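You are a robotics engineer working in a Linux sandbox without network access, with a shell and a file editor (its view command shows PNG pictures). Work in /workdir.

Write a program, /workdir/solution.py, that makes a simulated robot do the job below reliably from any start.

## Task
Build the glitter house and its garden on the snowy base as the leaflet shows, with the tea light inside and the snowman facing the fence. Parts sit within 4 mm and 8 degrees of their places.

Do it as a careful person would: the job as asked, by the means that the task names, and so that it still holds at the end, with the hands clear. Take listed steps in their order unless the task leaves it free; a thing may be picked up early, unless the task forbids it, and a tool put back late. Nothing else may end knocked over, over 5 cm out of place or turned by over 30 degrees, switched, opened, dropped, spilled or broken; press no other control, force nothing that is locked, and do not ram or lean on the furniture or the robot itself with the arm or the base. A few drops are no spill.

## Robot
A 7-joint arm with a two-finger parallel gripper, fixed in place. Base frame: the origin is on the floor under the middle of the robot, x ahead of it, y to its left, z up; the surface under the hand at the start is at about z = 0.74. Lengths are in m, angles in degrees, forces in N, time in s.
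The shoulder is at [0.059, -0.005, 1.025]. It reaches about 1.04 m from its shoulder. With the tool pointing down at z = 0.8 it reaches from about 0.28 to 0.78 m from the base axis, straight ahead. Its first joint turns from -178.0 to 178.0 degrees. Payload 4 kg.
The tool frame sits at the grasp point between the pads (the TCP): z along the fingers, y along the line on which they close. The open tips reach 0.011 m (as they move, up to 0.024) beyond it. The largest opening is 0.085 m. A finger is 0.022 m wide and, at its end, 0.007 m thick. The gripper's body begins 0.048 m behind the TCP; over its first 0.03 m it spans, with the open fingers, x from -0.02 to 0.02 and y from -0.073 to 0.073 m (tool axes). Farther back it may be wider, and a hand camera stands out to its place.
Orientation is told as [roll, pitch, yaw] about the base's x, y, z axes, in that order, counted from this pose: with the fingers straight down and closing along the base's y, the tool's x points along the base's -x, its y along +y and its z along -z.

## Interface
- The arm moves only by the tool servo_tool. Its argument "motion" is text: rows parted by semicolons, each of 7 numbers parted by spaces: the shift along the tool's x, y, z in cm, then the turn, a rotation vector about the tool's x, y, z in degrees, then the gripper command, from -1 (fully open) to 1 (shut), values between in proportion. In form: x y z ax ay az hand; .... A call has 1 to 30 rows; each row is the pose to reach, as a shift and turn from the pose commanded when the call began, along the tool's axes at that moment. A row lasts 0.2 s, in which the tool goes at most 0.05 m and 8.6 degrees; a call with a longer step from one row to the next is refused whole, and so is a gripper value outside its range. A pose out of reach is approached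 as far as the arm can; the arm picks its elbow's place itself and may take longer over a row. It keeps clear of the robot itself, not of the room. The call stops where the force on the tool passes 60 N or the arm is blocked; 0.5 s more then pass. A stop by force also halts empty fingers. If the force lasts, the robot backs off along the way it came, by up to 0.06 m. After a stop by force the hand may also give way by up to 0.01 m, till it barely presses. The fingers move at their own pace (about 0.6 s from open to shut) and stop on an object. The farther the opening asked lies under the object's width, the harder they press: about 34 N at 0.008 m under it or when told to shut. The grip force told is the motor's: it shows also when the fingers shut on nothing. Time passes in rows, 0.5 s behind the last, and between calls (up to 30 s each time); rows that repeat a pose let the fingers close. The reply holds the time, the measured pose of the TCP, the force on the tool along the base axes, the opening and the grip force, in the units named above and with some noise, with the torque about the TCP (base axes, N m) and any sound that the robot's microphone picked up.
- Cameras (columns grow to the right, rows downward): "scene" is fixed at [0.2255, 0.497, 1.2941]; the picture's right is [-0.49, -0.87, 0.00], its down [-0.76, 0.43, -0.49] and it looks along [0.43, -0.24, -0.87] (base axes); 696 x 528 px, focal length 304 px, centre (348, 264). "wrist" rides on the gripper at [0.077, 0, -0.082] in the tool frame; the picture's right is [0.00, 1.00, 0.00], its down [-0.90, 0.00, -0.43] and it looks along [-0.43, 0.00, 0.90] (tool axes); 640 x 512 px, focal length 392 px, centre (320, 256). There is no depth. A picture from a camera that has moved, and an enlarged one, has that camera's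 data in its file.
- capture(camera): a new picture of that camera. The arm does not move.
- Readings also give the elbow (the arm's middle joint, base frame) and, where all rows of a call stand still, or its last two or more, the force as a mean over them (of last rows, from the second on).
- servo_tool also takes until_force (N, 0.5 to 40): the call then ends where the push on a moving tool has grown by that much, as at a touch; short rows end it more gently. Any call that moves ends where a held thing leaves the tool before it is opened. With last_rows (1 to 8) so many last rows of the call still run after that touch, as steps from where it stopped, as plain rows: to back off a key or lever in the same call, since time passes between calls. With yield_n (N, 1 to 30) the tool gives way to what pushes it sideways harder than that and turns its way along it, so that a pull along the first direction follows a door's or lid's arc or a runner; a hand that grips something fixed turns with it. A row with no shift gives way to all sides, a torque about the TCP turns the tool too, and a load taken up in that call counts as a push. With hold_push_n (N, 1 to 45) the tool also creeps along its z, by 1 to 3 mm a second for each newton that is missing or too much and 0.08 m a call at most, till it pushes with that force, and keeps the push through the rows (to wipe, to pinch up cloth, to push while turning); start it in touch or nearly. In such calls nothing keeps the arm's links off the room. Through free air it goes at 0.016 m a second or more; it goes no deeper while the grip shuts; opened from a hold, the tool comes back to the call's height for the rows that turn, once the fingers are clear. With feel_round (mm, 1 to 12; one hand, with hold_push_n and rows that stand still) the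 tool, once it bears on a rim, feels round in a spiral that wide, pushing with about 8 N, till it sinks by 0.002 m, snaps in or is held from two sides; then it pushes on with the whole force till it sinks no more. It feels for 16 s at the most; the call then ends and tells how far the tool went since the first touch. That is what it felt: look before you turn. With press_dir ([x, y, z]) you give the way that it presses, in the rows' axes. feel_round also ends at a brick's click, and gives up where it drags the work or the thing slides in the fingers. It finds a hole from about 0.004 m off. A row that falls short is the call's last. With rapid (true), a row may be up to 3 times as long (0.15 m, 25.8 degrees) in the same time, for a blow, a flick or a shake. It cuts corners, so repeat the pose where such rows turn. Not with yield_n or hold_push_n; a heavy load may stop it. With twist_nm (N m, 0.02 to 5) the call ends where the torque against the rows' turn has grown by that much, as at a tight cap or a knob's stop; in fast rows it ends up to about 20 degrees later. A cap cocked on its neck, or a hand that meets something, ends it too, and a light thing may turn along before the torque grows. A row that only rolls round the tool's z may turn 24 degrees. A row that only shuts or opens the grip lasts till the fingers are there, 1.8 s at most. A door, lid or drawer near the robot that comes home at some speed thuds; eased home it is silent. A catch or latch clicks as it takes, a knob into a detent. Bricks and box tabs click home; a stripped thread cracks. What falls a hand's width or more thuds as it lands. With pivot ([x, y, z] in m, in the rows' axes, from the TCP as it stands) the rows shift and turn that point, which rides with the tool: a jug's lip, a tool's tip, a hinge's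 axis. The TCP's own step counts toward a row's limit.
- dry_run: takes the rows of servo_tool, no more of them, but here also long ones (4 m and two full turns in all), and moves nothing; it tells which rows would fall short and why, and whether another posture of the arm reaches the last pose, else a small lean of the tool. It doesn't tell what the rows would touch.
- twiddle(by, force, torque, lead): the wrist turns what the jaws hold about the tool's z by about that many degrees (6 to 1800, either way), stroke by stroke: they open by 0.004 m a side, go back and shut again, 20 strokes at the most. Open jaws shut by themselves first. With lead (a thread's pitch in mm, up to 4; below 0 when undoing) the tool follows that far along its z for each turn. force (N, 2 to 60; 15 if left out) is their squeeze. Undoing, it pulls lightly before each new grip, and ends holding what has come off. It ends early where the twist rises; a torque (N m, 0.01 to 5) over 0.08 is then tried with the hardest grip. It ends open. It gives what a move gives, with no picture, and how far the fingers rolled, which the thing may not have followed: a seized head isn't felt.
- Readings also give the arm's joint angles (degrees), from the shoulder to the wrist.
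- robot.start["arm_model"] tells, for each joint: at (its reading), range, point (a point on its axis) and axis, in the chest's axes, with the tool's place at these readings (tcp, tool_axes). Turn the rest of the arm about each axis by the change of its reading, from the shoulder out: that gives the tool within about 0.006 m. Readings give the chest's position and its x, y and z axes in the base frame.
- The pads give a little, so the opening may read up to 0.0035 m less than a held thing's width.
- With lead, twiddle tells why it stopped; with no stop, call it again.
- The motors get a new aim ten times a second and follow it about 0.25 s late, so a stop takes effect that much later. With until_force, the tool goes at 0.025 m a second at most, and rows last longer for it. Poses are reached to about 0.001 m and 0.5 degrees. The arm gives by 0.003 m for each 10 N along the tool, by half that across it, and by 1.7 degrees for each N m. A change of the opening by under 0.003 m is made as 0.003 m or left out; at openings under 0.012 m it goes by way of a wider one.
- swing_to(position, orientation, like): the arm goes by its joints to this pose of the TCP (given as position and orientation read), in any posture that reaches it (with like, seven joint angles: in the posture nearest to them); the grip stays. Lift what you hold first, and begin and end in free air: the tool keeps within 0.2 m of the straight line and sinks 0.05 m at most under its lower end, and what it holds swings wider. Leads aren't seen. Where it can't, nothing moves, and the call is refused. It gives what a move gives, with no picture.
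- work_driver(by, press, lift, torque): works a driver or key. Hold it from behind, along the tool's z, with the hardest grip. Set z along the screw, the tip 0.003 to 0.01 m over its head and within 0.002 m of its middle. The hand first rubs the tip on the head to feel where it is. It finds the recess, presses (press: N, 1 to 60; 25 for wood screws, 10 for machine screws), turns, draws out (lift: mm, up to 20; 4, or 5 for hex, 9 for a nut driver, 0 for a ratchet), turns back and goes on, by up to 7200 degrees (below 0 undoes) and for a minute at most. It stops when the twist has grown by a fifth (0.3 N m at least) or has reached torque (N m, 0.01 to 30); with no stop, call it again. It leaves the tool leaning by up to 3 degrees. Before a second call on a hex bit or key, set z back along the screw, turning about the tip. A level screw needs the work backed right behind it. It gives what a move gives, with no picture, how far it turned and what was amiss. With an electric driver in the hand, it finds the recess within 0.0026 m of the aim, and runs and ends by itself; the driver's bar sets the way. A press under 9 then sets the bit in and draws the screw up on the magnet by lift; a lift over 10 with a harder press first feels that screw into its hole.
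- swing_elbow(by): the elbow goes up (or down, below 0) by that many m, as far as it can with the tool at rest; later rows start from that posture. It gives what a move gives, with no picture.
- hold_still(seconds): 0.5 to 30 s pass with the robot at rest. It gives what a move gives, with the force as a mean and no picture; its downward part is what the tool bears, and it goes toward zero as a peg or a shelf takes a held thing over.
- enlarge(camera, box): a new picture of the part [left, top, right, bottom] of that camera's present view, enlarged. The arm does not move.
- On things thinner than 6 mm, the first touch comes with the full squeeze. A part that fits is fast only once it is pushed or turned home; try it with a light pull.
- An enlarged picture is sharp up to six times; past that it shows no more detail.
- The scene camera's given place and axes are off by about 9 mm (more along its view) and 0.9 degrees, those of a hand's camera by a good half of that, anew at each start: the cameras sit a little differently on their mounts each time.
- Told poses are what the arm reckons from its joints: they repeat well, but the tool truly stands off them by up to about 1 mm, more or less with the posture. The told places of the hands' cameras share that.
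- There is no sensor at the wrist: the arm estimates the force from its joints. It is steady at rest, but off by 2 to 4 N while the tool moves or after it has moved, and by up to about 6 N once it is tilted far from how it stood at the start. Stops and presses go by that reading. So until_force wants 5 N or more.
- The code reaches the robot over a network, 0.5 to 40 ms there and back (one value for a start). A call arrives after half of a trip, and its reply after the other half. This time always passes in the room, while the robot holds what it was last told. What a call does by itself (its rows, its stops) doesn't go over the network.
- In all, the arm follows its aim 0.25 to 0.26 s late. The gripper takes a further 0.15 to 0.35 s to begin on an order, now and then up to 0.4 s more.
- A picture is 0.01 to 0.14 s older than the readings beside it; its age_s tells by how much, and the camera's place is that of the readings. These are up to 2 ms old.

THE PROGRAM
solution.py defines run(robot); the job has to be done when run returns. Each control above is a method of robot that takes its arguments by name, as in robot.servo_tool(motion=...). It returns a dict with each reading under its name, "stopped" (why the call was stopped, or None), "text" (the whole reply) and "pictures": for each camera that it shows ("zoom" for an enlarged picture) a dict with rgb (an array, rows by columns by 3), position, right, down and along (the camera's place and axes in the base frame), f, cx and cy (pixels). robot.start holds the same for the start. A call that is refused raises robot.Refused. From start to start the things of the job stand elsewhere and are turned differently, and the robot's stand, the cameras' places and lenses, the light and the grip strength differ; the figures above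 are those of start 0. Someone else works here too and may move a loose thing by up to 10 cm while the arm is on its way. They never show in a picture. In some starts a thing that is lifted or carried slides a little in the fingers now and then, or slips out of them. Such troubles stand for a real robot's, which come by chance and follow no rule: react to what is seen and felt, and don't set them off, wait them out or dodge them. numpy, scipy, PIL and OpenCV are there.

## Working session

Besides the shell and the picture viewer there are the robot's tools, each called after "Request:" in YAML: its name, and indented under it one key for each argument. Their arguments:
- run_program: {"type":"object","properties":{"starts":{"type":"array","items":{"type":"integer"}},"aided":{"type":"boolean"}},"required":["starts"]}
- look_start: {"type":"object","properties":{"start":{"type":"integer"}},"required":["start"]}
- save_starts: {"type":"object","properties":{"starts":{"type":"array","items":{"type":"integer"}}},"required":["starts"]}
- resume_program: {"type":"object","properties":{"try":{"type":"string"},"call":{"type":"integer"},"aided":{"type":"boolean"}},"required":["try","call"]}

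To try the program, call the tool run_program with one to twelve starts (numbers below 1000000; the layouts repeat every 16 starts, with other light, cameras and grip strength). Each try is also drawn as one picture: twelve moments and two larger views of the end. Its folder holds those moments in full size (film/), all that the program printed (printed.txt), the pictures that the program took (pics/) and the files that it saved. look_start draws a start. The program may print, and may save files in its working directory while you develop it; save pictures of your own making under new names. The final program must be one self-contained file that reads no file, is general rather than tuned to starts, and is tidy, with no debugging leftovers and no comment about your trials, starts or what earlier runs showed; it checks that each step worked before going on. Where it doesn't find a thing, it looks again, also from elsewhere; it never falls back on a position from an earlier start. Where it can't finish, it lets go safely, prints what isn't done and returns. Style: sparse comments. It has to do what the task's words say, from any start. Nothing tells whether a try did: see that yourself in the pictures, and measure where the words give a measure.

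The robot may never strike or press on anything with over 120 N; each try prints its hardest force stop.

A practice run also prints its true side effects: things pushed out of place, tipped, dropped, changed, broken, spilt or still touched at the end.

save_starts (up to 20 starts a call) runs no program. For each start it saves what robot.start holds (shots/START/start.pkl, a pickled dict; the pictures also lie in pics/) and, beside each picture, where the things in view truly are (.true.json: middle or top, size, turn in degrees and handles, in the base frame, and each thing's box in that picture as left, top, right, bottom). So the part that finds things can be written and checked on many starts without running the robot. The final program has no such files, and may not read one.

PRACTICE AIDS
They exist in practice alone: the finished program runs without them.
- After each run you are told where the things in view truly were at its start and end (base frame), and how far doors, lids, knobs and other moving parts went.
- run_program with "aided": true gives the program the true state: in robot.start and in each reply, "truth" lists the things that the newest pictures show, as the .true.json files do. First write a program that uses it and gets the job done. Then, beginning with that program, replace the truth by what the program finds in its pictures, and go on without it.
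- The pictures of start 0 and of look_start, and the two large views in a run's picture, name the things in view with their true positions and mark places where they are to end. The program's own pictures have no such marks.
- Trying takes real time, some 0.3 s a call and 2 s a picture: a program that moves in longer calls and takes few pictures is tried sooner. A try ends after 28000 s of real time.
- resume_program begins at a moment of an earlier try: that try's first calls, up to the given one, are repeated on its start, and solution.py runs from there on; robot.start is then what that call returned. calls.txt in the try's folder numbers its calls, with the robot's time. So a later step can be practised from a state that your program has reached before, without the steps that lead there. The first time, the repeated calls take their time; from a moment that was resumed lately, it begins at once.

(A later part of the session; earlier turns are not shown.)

```bash
cd /workdir; cat src/b_arm.py src/c_eyes.py
```

```text
# ---------------------------------------------------------------- the arm and its hand

FINGERS_DOWN = np.diag([-1.0, 1.0, -1.0])
WIDEST = 85 * MM
CAMERA_AT = np.array([0.077, 0, -0.082])
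CAMERA_ALONG = unit(np.array([-0.43, 0, 0.90]))


def tip_reach(opening):
    """How far the finger tips stand out beyond the TCP."""
    return (np.sqrt(57.15 ** 2 - (opening / MM / 2 - 5.2) ** 2) - 32.8) * MM


def hand_boxes(opening):
    """The +y half of the hand as boxes (centres, half sizes) in the tool frame; the pad is first."""
    y, tip = opening / MM / 2, tip_reach(opening) / MM
    boxes = [((0, y + 3.5, tip - 19), (11, 3.5, 19)), ((0, y + 10, tip - 25), (11, 4, 19)),
             ((0, y + 17, tip - 52), (15, 17, 7)), ((0, 0, -78), (15, 44, 28)), ((0, 0, -200), (38, 38, 96)),
             ((-43, 0, -107), (14, 19, 22)), ((82, 0, -104), (19, 15, 19)), ((40, 0, -160), (41, 46, 24))]
    knuckle = np.array([57 + y / 6, -68 - y * 0.58])
    for start, end, half_x in (((y + 26, tip - 54), knuckle, 14), ((y + 7, tip - 45), (12.7, -81), 19.5)):
        boxes += [((0, *at), (half_x, 7.5, 7.5)) for at in np.linspace(start, end, 5)[1:]]
    return np.array(boxes, float).transpose(1, 0, 2) * MM


def hand_shape(opening, margin=1.2):
    """The part of the hand that its camera can see."""
    pieces = [box('black', *[(c - h - margin, c + h + margin) for c, h in zip(centre * (1, side, 1), half)])
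              for centre, half in zip(*hand_boxes(opening) / MM) if centre[2] > -76 for side in (-1, 1)]
    return Shape(pieces, spacing=1000)


@cache
def hand_cloud(millimetres):
    """Points on the hand's surface at this opening."""
    points = []
    for centre, half in zip(*hand_boxes(millimetres * MM)):
        counts = (2 * half / (3 * MM if centre[2] > -0.03 else 6 * MM)).astype(int) + 2
        cube = np.stack(np.meshgrid(*[np.linspace(-1, 1, n) for n in counts]), -1).reshape(-1, 3)
        points.append(centre + half * cube[abs(cube).max(1) == 1])
    points = np.vstack(points)
    return np.vstack([points[points[:, 1] >= 0] * (1, side, 1) for side in (-1, 1)])


class Hold:
    """One way to hold a shape; `tool` is the tool's pose in the shape's frame."""

    def __init__(self, grip, side, tilt, beyond):
        y, z = grip.axis * side, inward(grip.axis, tilt)
        self.tool = pose(grip.centre - z * (tip_reach(grip.width) - beyond), np.c_[np.cross(y, z), y, z])
        self.grip, self.opening = grip, min(grip.width + (11 if grip.cost < 5 else 8) * MM, WIDEST)
        self.cost = grip.cost + min((grip.beyond[0] - beyond) / (5 * MM), 2)

    def fits(self, shape):
        """Whether the pads alone touch the shape."""
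        points = apply(inverse(self.tool), shape.cloud)
        points[:, 1] = abs(points[:, 1])
        centres, halves = hand_boxes(self.grip.width)
        gaps = (abs(points[:, None] - centres) - halves).max(2).min(0)
        return (shape.soft or gaps[0] > -0.6 * MM) and gaps[1:].min() > 2 * MM

    def room(self, tool):
        """Points on the open hand, and on the finger tips once shut, which may brush the table."""
        y, z = self.grip.width / 2 + 3 * MM, tip_reach(self.grip.width)
        tips = np.array([(x, side * y, z) for x in (-11 * MM, 0, 11 * MM) for side in (-1, 1)])
        return np.vstack([apply(tool, hand_cloud(round(self.opening / MM))), apply(tool, tips) + 1.2 * MM * Z])


@cache
def holds(shape):
    ways = [Hold(grip, side, tilt, beyond) for grip in shape.grips for side in (1, -1)
            for tilt in grip.tilts for beyond in grip.beyond]
    return [hold for hold in ways if hold.fits(shape)]


def way_out(tool):
    """The steepest way up that runs along the pads."""
    return unit(Z - tool[:3, 1] * tool[2, 1])


def tool_pose(place, yaw, pitch=0.0):
    return pose(place, turn(Z, yaw) @ turn(Y, pitch) @ FINGERS_DOWN)


def view_pose(target, yaw, pitch, distance):
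    """The tool pose from which the hand camera looks at `target`."""
    rot = tool_pose(target, yaw, pitch)[:3, :3]
    return pose(target - rot @ (CAMERA_AT + CAMERA_ALONG * distance), rot)


def lean_and_yaw(tool):
    """Splits a tool orientation into a turn about the vertical, followed by a lean."""
    lean = unit(np.cross(-Z, tool[:3, 2])) * angle(-Z, tool[:3, 2])
    return lean, yaw_of(turn(lean, -1) @ tool[:3, :3] @ FINGERS_DOWN)


class Arm:
    def __init__(self, robot):
        self.robot = robot
        model = robot.start['arm_model']
        joints = np.array(model['point'])
        self.shoulder = robot.start['chest position'] + np.r_[joints[0, :2], joints[1, 2]]
        self.upper_arm, self.forearm = norm(joints[3] - joints[1]), norm(joints[5] - joints[3])
        self.hand_length = norm(model['tcp'] - joints[5])
        self.asked = WIDEST
        self.note(robot.start)

    def note(self, reply):
        self.reply = reply
        rot = Rotation.from_euler('xyz', reply['orientation'], degrees=True).as_matrix()
        self.pose = pose(reply['position'], rot @ FINGERS_DOWN)
        self.opening, self.squeeze = reply['opening'], reply['finger_force']
        return reply

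    def bearing(self, place):
        return np.degrees(np.arctan2(place[1] - self.shoulder[1], place[0] - self.shoulder[0]))

    def wrist(self, tool):
        return tool[:3, 3] - self.hand_length * tool[:3, 2]

    def slack(self, tool):
        """How much farther the arm could stretch."""
        return self.upper_arm + self.forearm - norm(self.wrist(tool) - self.shoulder)

    def posture(self, tool):
        """With the elbow up: the forearm's roll, the wrist's bend and the hand's winding (-360 to 0 is allowed)."""
        reach = self.wrist(tool) - self.shoulder
        across, length = unit(np.array([-reach[1], reach[0], 0])), norm(reach)
        cosine = (self.forearm ** 2 + length ** 2 - self.upper_arm ** 2) / (2 * self.forearm * length)
        forearm = turn(across, np.degrees(np.arccos(np.clip(cosine, -1, 1)))) @ reach
        hinge = np.cross(forearm, tool[:3, 2])
        sign = 1 if hinge @ across > 0 else -1
        winding = np.degrees(np.arctan2(-sign * hinge @ tool[:3, 0], sign * hinge @ tool[:3, 1]))
        return angle(sign * hinge, across), sign * angle(forearm, tool[:3, 2]), winding % 360 - 360

    def winding(self, tool):
        return self.posture(tool)[2]

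    def within_reach(self, tool, slack=0.012):
        """The same pose, leaned outward as far as the reach and the wrist's bend demand."""
        axis = turn(Z, self.bearing(tool[:3, 3])) @ -Y
        for degrees in range(0, 60, 2):
            leaned = pose(tool[:3, 3], turn(axis, degrees) @ tool[:3, :3])
            if self.slack(leaned) >= slack and self.posture(leaned)[1] < 110:
                break
        return leaned

    @staticmethod
    def line(start, goal, step, extra_turn=0):
        """Evenly spaced poses from start to goal."""
        (lean0, yaw0), (lean1, yaw1) = lean_and_yaw(start), lean_and_yaw(goal)
        shift, by = goal[:3, 3] - start[:3, 3], wrap(yaw1 - yaw0) + extra_turn
        count = int(max(norm(shift) / step, (abs(by) + norm(lean1 - lean0)) / 7.5)) + 1
        return [pose(start[:3, 3] + shift * s,
                     turn(lean0 + (lean1 - lean0) * s, 1) @ turn(Z, yaw0 + by * s) @ FINGERS_DOWN)
                for s in np.arange(1, count + 1) / count]

    def line_to(self, goal, step):
        """A line from here that turns the hand round the way that the last joint allows."""
        swing = wrap(self.bearing(self.wrist(goal)) - self.bearing(self.wrist(self.pose)))
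        by = wrap(lean_and_yaw(goal)[1] - lean_and_yaw(self.pose)[1]) - swing
        by += wrap(self.winding(goal) - self.winding(self.pose) - by)
        extra = min((0, -360, 360), key=lambda extra: max(abs(self.reply['joint angles'][6] + by + extra), 188))
        return self.line(self.pose, goal, step, extra)

    def rows(self, poses):
        hand = np.clip(1 - 2 * self.asked / WIDEST, -1, 1)
        steps = [inverse(self.pose) @ p for p in poses]
        return '; '.join(' '.join(f'{v:.4f}' for v in (*s[:3, 3] * 100, *rotvec(s[:3, :3]), hand)) for s in steps)

    def follow(self, poses, **options):
        """Goes through the poses; returns why it was stopped, or None."""
        while poses:
            path = self.dense([self.pose] + poses)
            batch, poses = path[:20], path[20:]
            rest = [] if poses or options else [batch[-1]]
            stopped = self.note(self.robot.servo_tool(motion=self.rows(batch + rest), **options))['stopped']
            if stopped:
                return stopped
        return None

    @staticmethod
    def dense(poses):
        out = []
        for a, b in zip(poses, poses[1:]):
            distance, degrees = gap(a, b)
            count = int(max(distance / 0.048, degrees / 8.4)) + 1
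            by = rotvec(a[:3, :3].T @ b[:3, :3])
            out += [pose(a[:3, 3] + (b[:3, 3] - a[:3, 3]) * s, a[:3, :3] @ turn(by, s))
                    for s in np.arange(1, count + 1) / count]
        return out

    def fingers(self, opening):
        self.asked = min(opening, WIDEST)
        self.note(self.robot.servo_tool(motion=self.rows([self.pose] * 4)))

    @property
    def holding(self):
        return self.opening > self.asked + MM

    def raise_elbow(self):
        """Brings the elbow back up if it has wandered to the side."""
        reach = unit(self.wrist(self.pose) - self.shoulder)
        if abs((self.reply['elbow'] - self.shoulder) @ unit(np.cross(reach, Z))) > 0.1:
            self.note(self.robot.swing_elbow(by=0.3))

    @property
    def twisted(self):
        """Whether the wrist has turned over."""
        joints = self.reply['joint angles']
        return abs(joints[4]) > 110

    def swing(self, goal):
        """Goes to a pose in free air by the joints, into the elbow-up posture."""
        orientation = Rotation.from_matrix(goal[:3, :3] @ FINGERS_DOWN).as_euler('xyz', degrees=True)
        like = [self.bearing(goal[:3, 3]), 30, 0, 80, 0, 70, self.winding(goal) + 180]
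        self.note(self.robot.swing_to(position=goal[:3, 3].tolist(), orientation=orientation.tolist(),
                                      like=[float(v) for v in like]))


# ---------------------------------------------------------------- pictures

def passing(rays, centre, radius):
    """Which rays from the origin pass through a sphere."""
    return (rays @ centre) ** 2 > centre @ centre - radius ** 2


def cast(eye, rays, things):
    """What each ray meets first: its distance, the thing's index (-1 for none) and its colour."""
    depth, owner = np.full(len(rays), np.inf), np.full(len(rays), -1)
    colour = np.full(len(rays), 'table', 'U12')
    for k, thing in enumerate(things):
        frame = thing.pose
        start, along = apply(inverse(frame), eye), rays @ frame[:3, :3]
        near = np.flatnonzero(passing(along, thing.shape.middle - start, thing.shape.radius))
        for piece in thing.shape.pieces if len(near) else ():
            some = near[passing(along[near], piece.centre - start, piece.radius)]
            if not len(some):
                continue
            rate = along[some] @ piece.planes[:, :3].T + 1e-12
            reach = -(piece.planes[:, :3] @ start + piece.planes[:, 3]) / rate
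            enter = np.where(rate < 0, reach, 0).max(1)
            hit = (enter < np.where(rate > 0, reach, np.inf).min(1)) & (enter < depth[some])
            depth[some[hit]], owner[some[hit]], colour[some[hit]] = enter[hit], k, piece.colour
    return depth, owner, colour


class Camera:
    """What is learnt about a camera: how it sits on its mount, and its colour balance."""

    def __init__(self):
        self.mount, self.gain = np.eye(4), np.ones(3, np.float32)


class View:
    def __init__(self, picture, camera, tool=None, opening=None):
        self.camera, self.hand = camera, [] if tool is None else [Thing('hand', hand_shape(opening), tool)]
        self.rgb = np.asarray(picture['rgb'], np.float32)
        self.f, self.centre = picture['f'], np.array([picture['cx'], picture['cy']]) - 0.5
        axes = np.c_[picture['right'], picture['down'], picture['along']]
        self.told = pose(picture['position'], Rotation.from_matrix(axes).as_matrix())
        self.refresh()

    @cached_property
    def tints(self):
        return tint(cv2.GaussianBlur(self.rgb, None, 0.7), self.camera.gain)

    def place(self, mount):
        self.frame = self.told @ mount
        self.eye = self.frame[:3, 3]

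    def refresh(self):
        self.place(self.camera.mount)
        self.free = np.ones(self.rgb.shape[:2], np.float32)
        self.free = self.without(self.hand)

    def without(self, things, margin=0):
        """The mask of the pixels that neither the hand nor these things cover."""
        free = self.free.copy()
        for thing in things:
            for piece in thing.shape.pieces:
                corners = apply(thing.pose, piece.corners)
                corners = corners[(corners - self.eye) @ self.frame[:3, 2] > 0.01]
                if len(corners) > 2:
                    cv2.fillConvexPoly(free, cv2.convexHull(self.project(corners).round().astype(np.int32)), 0)
        return cv2.erode(free, np.ones((2 * margin + 1,) * 2))

    def project(self, points):
        x, y, z = self.frame[:3, :3].T @ (points - self.eye).reshape(-1, 3).T
        scale = self.f / np.maximum(z, 1e-3)
        return np.c_[x * scale + self.centre[0], y * scale + self.centre[1]].reshape(*points.shape[:-1], 2)

    def rays(self, pixels):
        return unit(np.c_[(pixels - self.centre) / self.f, np.ones(len(pixels))]) @ self.frame[:3, :3].T

    def on_level(self, pixels, z):
        rays = self.rays(pixels)
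        return self.eye + rays * (z - self.eye[2]) / np.minimum(rays[:, 2:], -1e-6)

    def whiteness(self):
        rgb = self.rgb * self.camera.gain
        return np.minimum(rgb[..., 2], 1.05 * rgb[..., 0])


def sample(image, pixels):
    """The image at the given pixels; 0 outside it."""
    flat = pixels.reshape(-1, 2).astype(np.float32)
    rows = np.resize(flat, (len(flat) // 2048 + 1, 2048, 2)) if len(flat) > 2048 else np.r_[flat, flat[:0]][None]
    values = cv2.remap(image, rows, None, cv2.INTER_LINEAR) if len(flat) else image[:1, :0]
    return values.reshape(-1, *image.shape[2:])[:len(flat)].reshape(pixels.shape[:-1] + image.shape[2:])


# ---------------------------------------------------------------- the base

def spot_base(view, level, around, half):
    """Likely poses of the base in a picture, best first, each with its likeness."""
    cell, size = 2.5 * MM, 61
    places = grid(around, half, cell)
    side = round(len(places) ** 0.5)
    pixels = view.project(np.c_[places, np.full(len(places), level + BOARD)])
    plan, seen = (sample(image, pixels).reshape(side, side) for image in (view.whiteness(), view.free))
    plan = np.log(np.where(seen > 0.99, plan, np.median(plan[seen > 0.99])) + 20)
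    flat = np.c_[grid((0, 0), size * cell, cell), np.zeros((2 * size + 1) ** 2)]
    best, yaws = np.zeros(plan.shape), np.zeros(plan.shape)
    snow = np.zeros((2 * size + 1,) * 2, np.float32)
    snow.flat[:] = (abs(flat[:, 0]) < 0.112) & (abs(flat[:, 1]) < 0.076)
    inside = cv2.dilate(snow, np.ones((11, 11)))
    for _, outline in base_marks():
        cv2.fillConvexPoly(snow, (16 * (outline * MM / cell + size)).astype(np.int32), 0.2, cv2.LINE_8, 4)
    snow = cv2.GaussianBlur(snow, None, 1)
    plan = cv2.copyMakeBorder(plan, size, size, size, size, cv2.BORDER_CONSTANT, value=float(np.median(plan)))
    for yaw in range(0, 360, 5):
        warp = cv2.getRotationMatrix2D((size, size), -yaw, 1)
        pattern, mask = (cv2.warpAffine(image, warp, snow.shape) for image in (snow, inside))
        pattern = (pattern - np.average(pattern, weights=mask)) * mask
        mean, square = (cv2.matchTemplate(image, mask / mask.sum(), cv2.TM_CCORR) for image in (plan, plan ** 2))
        match = cv2.matchTemplate(plan, pattern, cv2.TM_CCORR)
        match /= np.sqrt((square - mean ** 2 + 0.01) * (pattern ** 2).sum() * mask.sum())
        best, yaws = np.maximum(best, match), np.where(match > best, yaw, yaws)
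    peaks = np.flatnonzero(best == ndimage.maximum_filter(best, 41))
    return [(spin(yaws.flat[k], (*places[k], level)), best.flat[k]) for k in peaks[np.argsort(-best.flat[peaks])[:3]]]


def snow_borders(view, frame, reach, others):
    """Where the snow ends, near each of the base's edge points; also which of them are in sight."""
    points, normals = apply(frame, BASE_EDGES[0]), BASE_EDGES[1] @ frame[:3, :3].T
    out, aside = np.linspace(-reach, reach, 41), np.linspace(-1.3 * MM, 1.3 * MM, 5)
    pixels = view.project(points[:, None, None] + out[:, None, None] * normals[:, None, None]
                          + aside[:, None] * np.cross(normals, Z)[:, None, None])
    in_sight = sample(view.without(others, 2), pixels).min((1, 2)) > 0.99
    profile = sample(view.whiteness(), pixels).mean(2)
    level = np.percentile(profile[:, :16], 60, axis=1) + 1e-3
    white = np.clip((profile / level[:, None] - 0.62) / 0.36, 0, 1)
    last = np.cumsum(white - 0.5, 1).argmax(1)
    found = in_sight & (last > 2) & (last < 38)
    if found.any():
        found &= level > 0.5 * np.median(level[found])
    before, after = (white[np.arange(len(last)), np.minimum(last + k, 40)] for k in (0, 1))
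    offset = out[last] + np.clip((before - 0.5) / np.maximum(before - after, 1e-3), 0, 1) * reach / 20
    return view.project(points + offset[:, None] * normals), found, in_sight


def fit_base(views, frame, reaches, others=(), calibrate=False):
    """Fits the base's pose, and the hand camera's mount if asked; returns it with the share of edges that agree."""
    camera, start = views[0].camera, frame
    rim = (abs(BASE_EDGES[0][:, :2]) > (0.11, 0.0755)).any(1)
    play = np.array([10 * MM, 10 * MM, 3] + [MM, 4 * MM, 4 * MM, 10 * MM, 0.5, 0.5, 0.5] * calibrate)
    x = np.zeros(len(play))
    if calibrate:
        start = shifted(frame, (TABLE_GUESS - frame[2, 3]) * Z)
        x[3:] = np.r_[frame[2, 3] - TABLE_GUESS, camera.mount[:3, 3], rotvec(camera.mount[:3, :3])] / play[3:]

    def unpack(x):
        x = x * play
        moved = start @ spin(x[2], (x[0], x[1], x[3] if calibrate else 0))
        return moved, pose(x[4:7], turn(x[7:], 1)) if calibrate else camera.mount

    def misses(x):
        moved, mount = unpack(x)
        out = []
        for view, (pixels, found, _) in zip(views, borders):
            view.place(mount)
            places = apply(inverse(moved), view.on_level(pixels[found], moved[2, 3] + BOARD))
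            out.append(((places - BASE_EDGES[0][found]) * BASE_EDGES[1][found]).sum(1) / MM)
        return np.concatenate(out)

    for reach in reaches:
        borders = [snow_borders(view, frame, reach * MM, others) for view in views]
        for _, found, _ in borders:
            found &= rim | (reach <= 5)
        for widen in (4, 2, 1, 1, 1):
            miss = misses(x)
            slopes = np.transpose([100 * (misses(x + 0.01 * e) - miss) for e in np.eye(len(x))])
            weights = 1 / (1 + (miss / (widen * reach / 10)) ** 2)
            x -= np.linalg.solve(slopes.T * weights @ slopes + np.eye(len(x)), slopes.T * weights @ miss + x)
        frame, camera.mount = unpack(x)
        miss = misses(x)
    pixel = np.mean([norm(view.eye - frame[:3, 3]) / view.f / MM for view in views])
    return frame, (abs(miss) < 0.3 + 0.7 * pixel).sum() / max(sum(in_sight.sum() for _, _, in_sight in borders), 25)
```

```bash
cd /workdir; cat src/d_match.py
```

```text
# ---------------------------------------------------------------- matching models to pictures

TABLE_RGB = np.array([80, 110, 85], np.float32)
# Log of red over green, of blue over green and of brightness, with the table at TABLE_RGB; then the spreads.
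TINTS = {
    'table': (-.30, -.24, 4.45, .025, .025, .35), 'snow': (-.125, -.105, 4.9, .03, .03, .35),
    'hole': (-.19, -.02, 4.2, .03, .03, .4), 'path': (.06, -.29, 4.65, .03, .03, .3),
    'paper': (-.095, -.16, 4.8, .02, .02, .35), 'cream': (-.07, -.22, 5.0, .03, .03, .25),
    'shade': (-.16, -.28, 4.3, .05, .04, .35), 'grey': (-.15, -.17, 4.3, .035, .04, .3),
    'black': (-.12, -.07, 3.2, .06, .07, .35), 'pink': (.18, -.15, 4.38, .07, .06, .35),
    'red': (.85, -.05, 3.9, .18, .08, .45), 'orange': (.24, -.88, 4.35, .08, .15, .3),
    'carrot': (.42, -.55, 4.15, .15, .18, .35), 'yellow': (.08, -.82, 4.3, .07, .2, .3),
    'gold': (.01, -.58, 4.35, .04, .08, .25), 'wood': (.07, -.42, 4.3, .05, .045, .4),
    'brown': (.35, -.57, 3.45, .08, .09, .4), 'trunk': (.02, -.48, 3.45, .09, .07, .35),
    'green': (-.63, -.49, 3.95, .08, .06, .3), 'dark green': (-.58, -.44, 3.45, .1, .07, .3),
    'blue': (-.41, .15, 4.3, .07, .06, .3)}
PALE = ('snow', 'paper', 'cream', 'shade', 'grey')


def tint(rgb, gain):
    """The three logs as in TINTS, and how far the pixel is blown out."""
    logs = np.log(rgb * gain + 6) @ np.float32([[1, 0, 1 / 3], [-1, -1, 1 / 3], [0, 1, 1 / 3]])
    blown = np.clip((rgb[..., 1] - 245) / 8, 0, 1) * np.clip((rgb[..., 0] + rgb[..., 2] - 450) / 30, 0, 1)
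    return np.concatenate([logs, blown[..., None]], -1)


def likeness(tints, colour, slack=1.0):
    """How well tints match a colour, or each row of them its own colour."""
    names = np.reshape(colour, (-1, 1) if np.ndim(colour) else ())
    values = np.float32([TINTS[name] for name in names.flat]).reshape(*names.shape, 6)
    off = np.square((tints[..., :3] - values[..., :3]) / values[..., 3:]) @ np.full(3, 1 / 9 / slack ** 2, np.float32)
    return np.maximum(1 / (1 + off ** 2), tints[..., 3] * np.isin(names, PALE))


def colour_at(view, colour, pixels):
    return likeness(sample(view.tints, pixels), colour)


def balance(views):
    """Sets the camera's gains by the green of the table."""
    rgb = np.vstack([cv2.blur(view.rgb, (5, 5))[::4, ::4].reshape(-1, 3) for view in views])
    green = (rgb[:, 1] > 1.1 * rgb[:, 0]) & (rgb[:, 1] > 1.03 * rgb[:, 2]) & (rgb[:, 1] > 40)
    if green.any():
        views[0].camera.gain = TABLE_RGB / np.median(rgb[green], axis=0)


def outline(view, thing, others):
    """Visible border points of a thing's pieces: places on it, outward normals in the picture, colours."""
    points, normals, colours = [np.zeros((0, 3))], [np.zeros((0, 2))], []
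    for piece in thing.shape.pieces:
        corners = apply(thing.pose, piece.corners)
        if ((corners - view.eye) @ view.frame[:3, 2]).min() < 0.02:
            continue
        pixels = view.project(corners)
        ring = cv2.convexHull(pixels.astype(np.float32), returnPoints=False)[:, 0]
        sides = pixels[np.roll(ring, -1)] - pixels[ring]
        ends = np.cumsum(norm(sides))
        at = np.arange(1, ends[-1], max(2.5, ends[-1] / 300))
        k = np.searchsorted(ends, at)
        back = ((ends[k] - at) / norm(sides[k]))[:, None]
        points.append(piece.corners[ring[k]] * back + piece.corners[np.roll(ring, -1)[k]] * (1 - back))
        normals.append(unit(sides[k, ::-1] * (1, -1)))
        colours += [piece.colour] * len(at)
    points, normals, colours = np.vstack(points), np.vstack(normals), np.array(colours, 'U12')
    places = apply(thing.pose, points)
    pixels = view.project(places)
    keep = (abs(pixels - view.centre) < view.centre - 5).all(1)
    points, normals, colours, places, pixels = (a[keep] for a in (points, normals, colours, places, pixels))
    scene = [thing] + [other for other in others if other is not thing] + view.hand
    _, owner, inside = cast(view.eye, view.rays(pixels - 1.5 * normals), scene)
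    depth, _, outside = cast(view.eye, view.rays(pixels + 1.5 * normals), scene)
    distance = norm(places - view.eye)
    clear = cast(view.eye, view.rays(pixels), scene)[0] > distance - 1.5 * MM
    keep = clear & (owner == 0) & (inside == colours) & (outside != colours) & (depth > distance - 4 * MM)
    return points[keep], normals[keep], colours[keep]


def find_borders(view, pixels, normals, colours, reach):
    """How far along each normal the given colour really ends, and how sure that is."""
    steps = np.arange(-reach - 4, reach + 5)
    aside = np.array([-1, 0, 1])[:, None] * normals[:, None, None, ::-1] * (1, -1)
    line = sample(view.rgb, pixels[:, None, None] + steps[:, None, None] * normals[:, None, None] + aside)
    line = line.mean(2)
    pairs = (line[:, 1:] + line[:, :-1]) / 2
    inner, outer = pairs[:, 1:-6], pairs[:, 6:-1]
    within, beyond = tint(inner, view.camera.gain), tint(outer, view.camera.gain)
    contrast = norm((within - beyond)[..., :3] / (0.12, 0.12, 0.45))
    sure = likeness(within, colours, 1.3) * (1 - 0.7 * likeness(beyond, colours)) * contrast ** 2 / (1 + contrast ** 2)
    best = (sure * (1 + 0.05 * contrast) * (1 - 0.4 * (steps[4:-4] / reach) ** 2)).argmax(1)
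    rows = np.arange(len(best))
    way = inner[rows, best] - outer[rows, best]
    weighed = way - 0.7 * way.mean(1, keepdims=True)
    near = line[rows[:, None], best[:, None] + np.arange(2, 7)] - outer[rows, best, None]
    share = np.clip((near * weighed[:, None]).sum(2) / ((way * weighed).sum(1, keepdims=True) + 1e-6), 0, 1)
    return steps[best + 4] + share.sum(1) - 2.5, sure[rows, best]


def fit(thing, views, others, play, reaches, about=None):
    """Moves the thing onto its borders in the pictures; returns the share of them that agree.

    `play` is how far it may be off along and about the axes of `about`, in mm and degrees.
    """
    start, about = thing.pose, pose(thing.middle) if about is None else about
    play, x = np.r_[play, 0.5], np.zeros(7)

    def placed(x):
        return about @ pose(x[:3] * play[:3] * MM, turn(x[3:6] * play[3:6], 1)) @ inverse(about) @ start

    for reach in reaches:
        slopes, misses, weights, scales = [], [], [], []
        for view in views:
            points, normals, colours = outline(view, thing, others)
            if len(points) < 8:
                continue
            pixel = np.median(norm(apply(thing.pose, points) - view.eye)) / view.f / MM
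            pixels = view.project(apply(thing.pose, points))
            offsets, sure = find_borders(view, pixels, normals, colours, int(max(reach / pixel, 3)))
            moved = [view.project(apply(placed(x + 0.01 * e), points)) for e in np.eye(7)[:6]]
            slopes.append(np.c_[(100 * (moved - pixels) * normals).sum(2).T, np.full(len(sure), play[6])])
            misses.append(offsets - x[6] * play[6])
            weights.append(sure * 25 / (len(sure) + 50) / (0.4 ** 2 + (0.25 / pixel) ** 2))
            scales.append(np.c_[np.full(len(sure), max(reach / pixel / 3, 0.8)), sure, np.full(len(sure), pixel)])
        if not slopes:
            return 0.0
        slopes, misses, weights = np.vstack(slopes), np.hstack(misses), np.hstack(weights)
        (scale, sure, pixel), change = np.vstack(scales).T, np.zeros(7)
        for widen in (3, 2, 1, 1, 1):
            w = weights / (1 + ((misses - slopes @ change) / (widen * scale)) ** 2)
            change = np.linalg.solve(slopes.T * w @ slopes + np.eye(7), slopes.T * w @ misses - x)
        x += change
        thing.put(placed(x), thing.holder)
    return np.sum((sure > 0.25) & (abs(misses - slopes @ change) < 0.9 + 0.4 / pixel)) / (len(sure) + 6)


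def showing(thing, views, others):
    """How much of the thing's surface has the colours it should, and how much should be visible."""
    scene, shape, total, count = [other for other in others if other is not thing], thing.shape, 0, 0
    places, normals = apply(thing.pose, shape.skin), shape.normals @ thing.pose[:3, :3].T
    for view in views:
        pixels, rays = view.project(places), unit(places - view.eye)
        facing = -(rays * normals).sum(1) * (abs(pixels - view.centre) < view.centre).all(1)
        front = np.flatnonzero(facing > 0.1)
        depth = cast(view.eye, rays[front], [thing] + scene + view.hand)[0]
        front = front[depth > norm(places[front] - view.eye) - 0.5 * MM]
        for colour in set(shape.colours[front]):
            some = front[shape.colours[front] == colour]
            total += facing[some] @ colour_at(view, colour, pixels[some, None] + circle(1, 4)).max(1)
        count += facing[front].sum()
    return total, count


def agreement(thing, views, others):
    total, count = showing(thing, views, others)
    return total / (count + 3)


def explained(shape, frames, view, others):
    """For each pose of a shape, the area of the picture that has its colours rather than those behind it."""
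    corners = view.project(np.vstack([apply(frame, shape.corners) for frame in frames]))
    (left, top), (right, bottom) = np.maximum(corners.min(0), 0), np.minimum(corners.max(0), 2 * view.centre)
    pixels = np.mgrid[left:max(right, left + 1):2, top:max(bottom, top + 1):2].reshape(2, -1).T
    rays, tints = view.rays(pixels), sample(view.tints, pixels)

    def seen(things):
        depth, _, colours = cast(view.eye, rays, things)
        return depth, sum(likeness(tints, colour) * (colours == colour) for colour in set(colours))

    nearest, behind = seen(others + view.hand)
    toll = 0.15 * np.clip((tints[:, 2] - 3.6) / 0.4, 0, 1) + 0.4 * behind
    return np.array([(alike * (1 - behind) - (1 - alike) * toll)[depth < nearest].sum()
                     for depth, alike in (seen([Thing('', shape, frame)]) for frame in frames)])


def scatter(shape, colour, count):
    """Indices of surface points of one colour, each as far as can be from those before it."""
    indices = np.flatnonzero(shape.colours == colour)
    points = np.c_[shape.skin, shape.normals * shape.radius / 4][indices]
    chosen, distance = [], np.full(len(points), np.inf)
    for _ in range(int(count * (len(points) / len(shape.skin)) ** 0.5) + 1):
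        chosen.append(distance.argmax())
        distance = np.minimum(distance, norm(points - points[chosen[-1]]))
    return indices[chosen]


def hunt(shape, views, masks, places, attitudes, peaks, turns):
    """The likeliest poses of a shape: so many `turns` of the `attitudes` at each of so many `peaks` of `places`.

    Each view has two masks: where to look, and where the base is, on which pale colours tell little.
    """
    colours = np.unique(shape.colours)
    chosen = [scatter(shape, colour, 70) for colour in colours]
    maps, nearby = [], np.zeros((len(places), 2))
    for view, (mask, snow) in zip(views, masks):
        size = shape.radius * view.f / max(view.eye[2] - places[0, 2], 0.1) / 2
        wide, narrow = (int(1.8 * size) | 1,) * 2, (int(size) | 1,) * 2
        tints, mask = view.tints[::2, ::2], np.ascontiguousarray(mask[::2, ::2])
        bare, images = 0.05 + 0.3 * likeness(tints, 'table'), []
        for colour in colours:
            image, dull = likeness(tints, colour), snow[::2, ::2] * (colour in PALE)
            usual = np.maximum(cv2.blur(image * mask, wide) / (cv2.blur(mask, wide) + 0.01), dull)
            weight = mask * (1 - 0.85 * dull)
            images.append(np.dstack([(image - 0.8 * usual - bare) * weight, weight]))
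        maps.append([cv2.blur(image, (2, 2)) for image in images])
        pixels = view.project(places + apply(attitudes[0], shape.middle)) / 2
        nearby += sample(cv2.blur(np.max(images, axis=0), narrow), pixels)

    def scores(attitude, places, thin=1):
        total = np.zeros((len(places), 2))
        for view, images in zip(views, maps):
            middles = places + apply(attitude, shape.middle)
            near = np.flatnonzero((abs(view.project(middles) - view.centre) < view.centre + 3e3 * shape.radius).all(1))
            rays = unit(middles[near] - view.eye) @ attitude[:3, :3]
            for some, image in zip(chosen, images):
                some = some[:len(some) // thin + 1]
                facing = np.maximum(-rays @ shape.normals[some].T, 0)
                pixels = view.project(places[near, None] + apply(attitude, shape.skin[some])) / 2 + 0.5
                total[near] += thin * (facing[:, None] @ sample(image, pixels))[:, 0]
        return total[:, 0] / (total[:, 1] + 12 + (shape.radius / 0.03) ** 3)

    count = np.clip(len(places) // 3, 1500, 3_000_000 // len(attitudes))
    places = places[np.argsort(-nearby[:, 0] / (nearby[:, 1] + 0.3))[:count]]
    rough = np.max([scores(attitude, places, 3) for attitude in attitudes[::3]], axis=0)
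    rots, found = np.array(attitudes)[:, :3, :3], []
    while len(found) < peaks * turns and rough.max() > -np.inf:
        distance = norm(places - places[rough.argmax()])
        rough[distance < np.clip(0.6 * shape.radius, 0.015, 0.03)] = -np.inf
        close = places[np.argsort(distance)[:45]]
        table = np.array([scores(attitude, close) for attitude in attitudes])
        for _ in range(turns):
            k, at = np.unravel_index(table.argmax(), table.shape)
            found.append((table[k, at], shifted(attitudes[k], close[at])))
            table[(rots * rots[k]).sum((1, 2)) > 1 + 2 * np.cos(np.radians(35))] = -np.inf
    return [frame for score, frame in sorted(found, key=lambda pair: -pair[0])[:peaks * turns // 2] if score > 0]


def resting(shape, rests):
    """A shape on a level top in all turns of these rests, with its middle over the origin."""
    folds = shape.folds if rests is UPRIGHT else 1
    rots = [turn(Z, yaw) @ rest for rest in rests for yaw in np.arange(0, 360 / folds, 15 if shape.radius < 0.1 else 4)]
    return [pose((*-(rot @ shape.middle)[:2], -(shape.corners @ rot[2]).min()), rot) for rot in rots]


def cocked(seat):
    """Poses of a part that leans in the mouth of its socket."""
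    mouth = apply(seat, DEPTH * Z)
    return [pose(mouth, turn((*axis, 0), tilt)) @ shifted(seat, 6 * MM * Z - mouth)
            for axis in circle(1, 8) for tilt in (15, 30)]


def tumbled(shape):
    """A shape in any attitude, with its middle at the origin."""
    spread = 80 if shape.folds < 24 else 200
    tilts = np.degrees(np.arccos(np.linspace(1, -1, spread)))
    rots = [turn(Z, 137.5 * k) @ turn(X, tilt) @ turn(Z, yaw - 137.5 * k)
            for k, tilt in enumerate(tilts) for yaw in np.arange(0, 360 / shape.folds, 22.5)]
    return [pose(-rot @ shape.middle, rot) for rot in rots]
```

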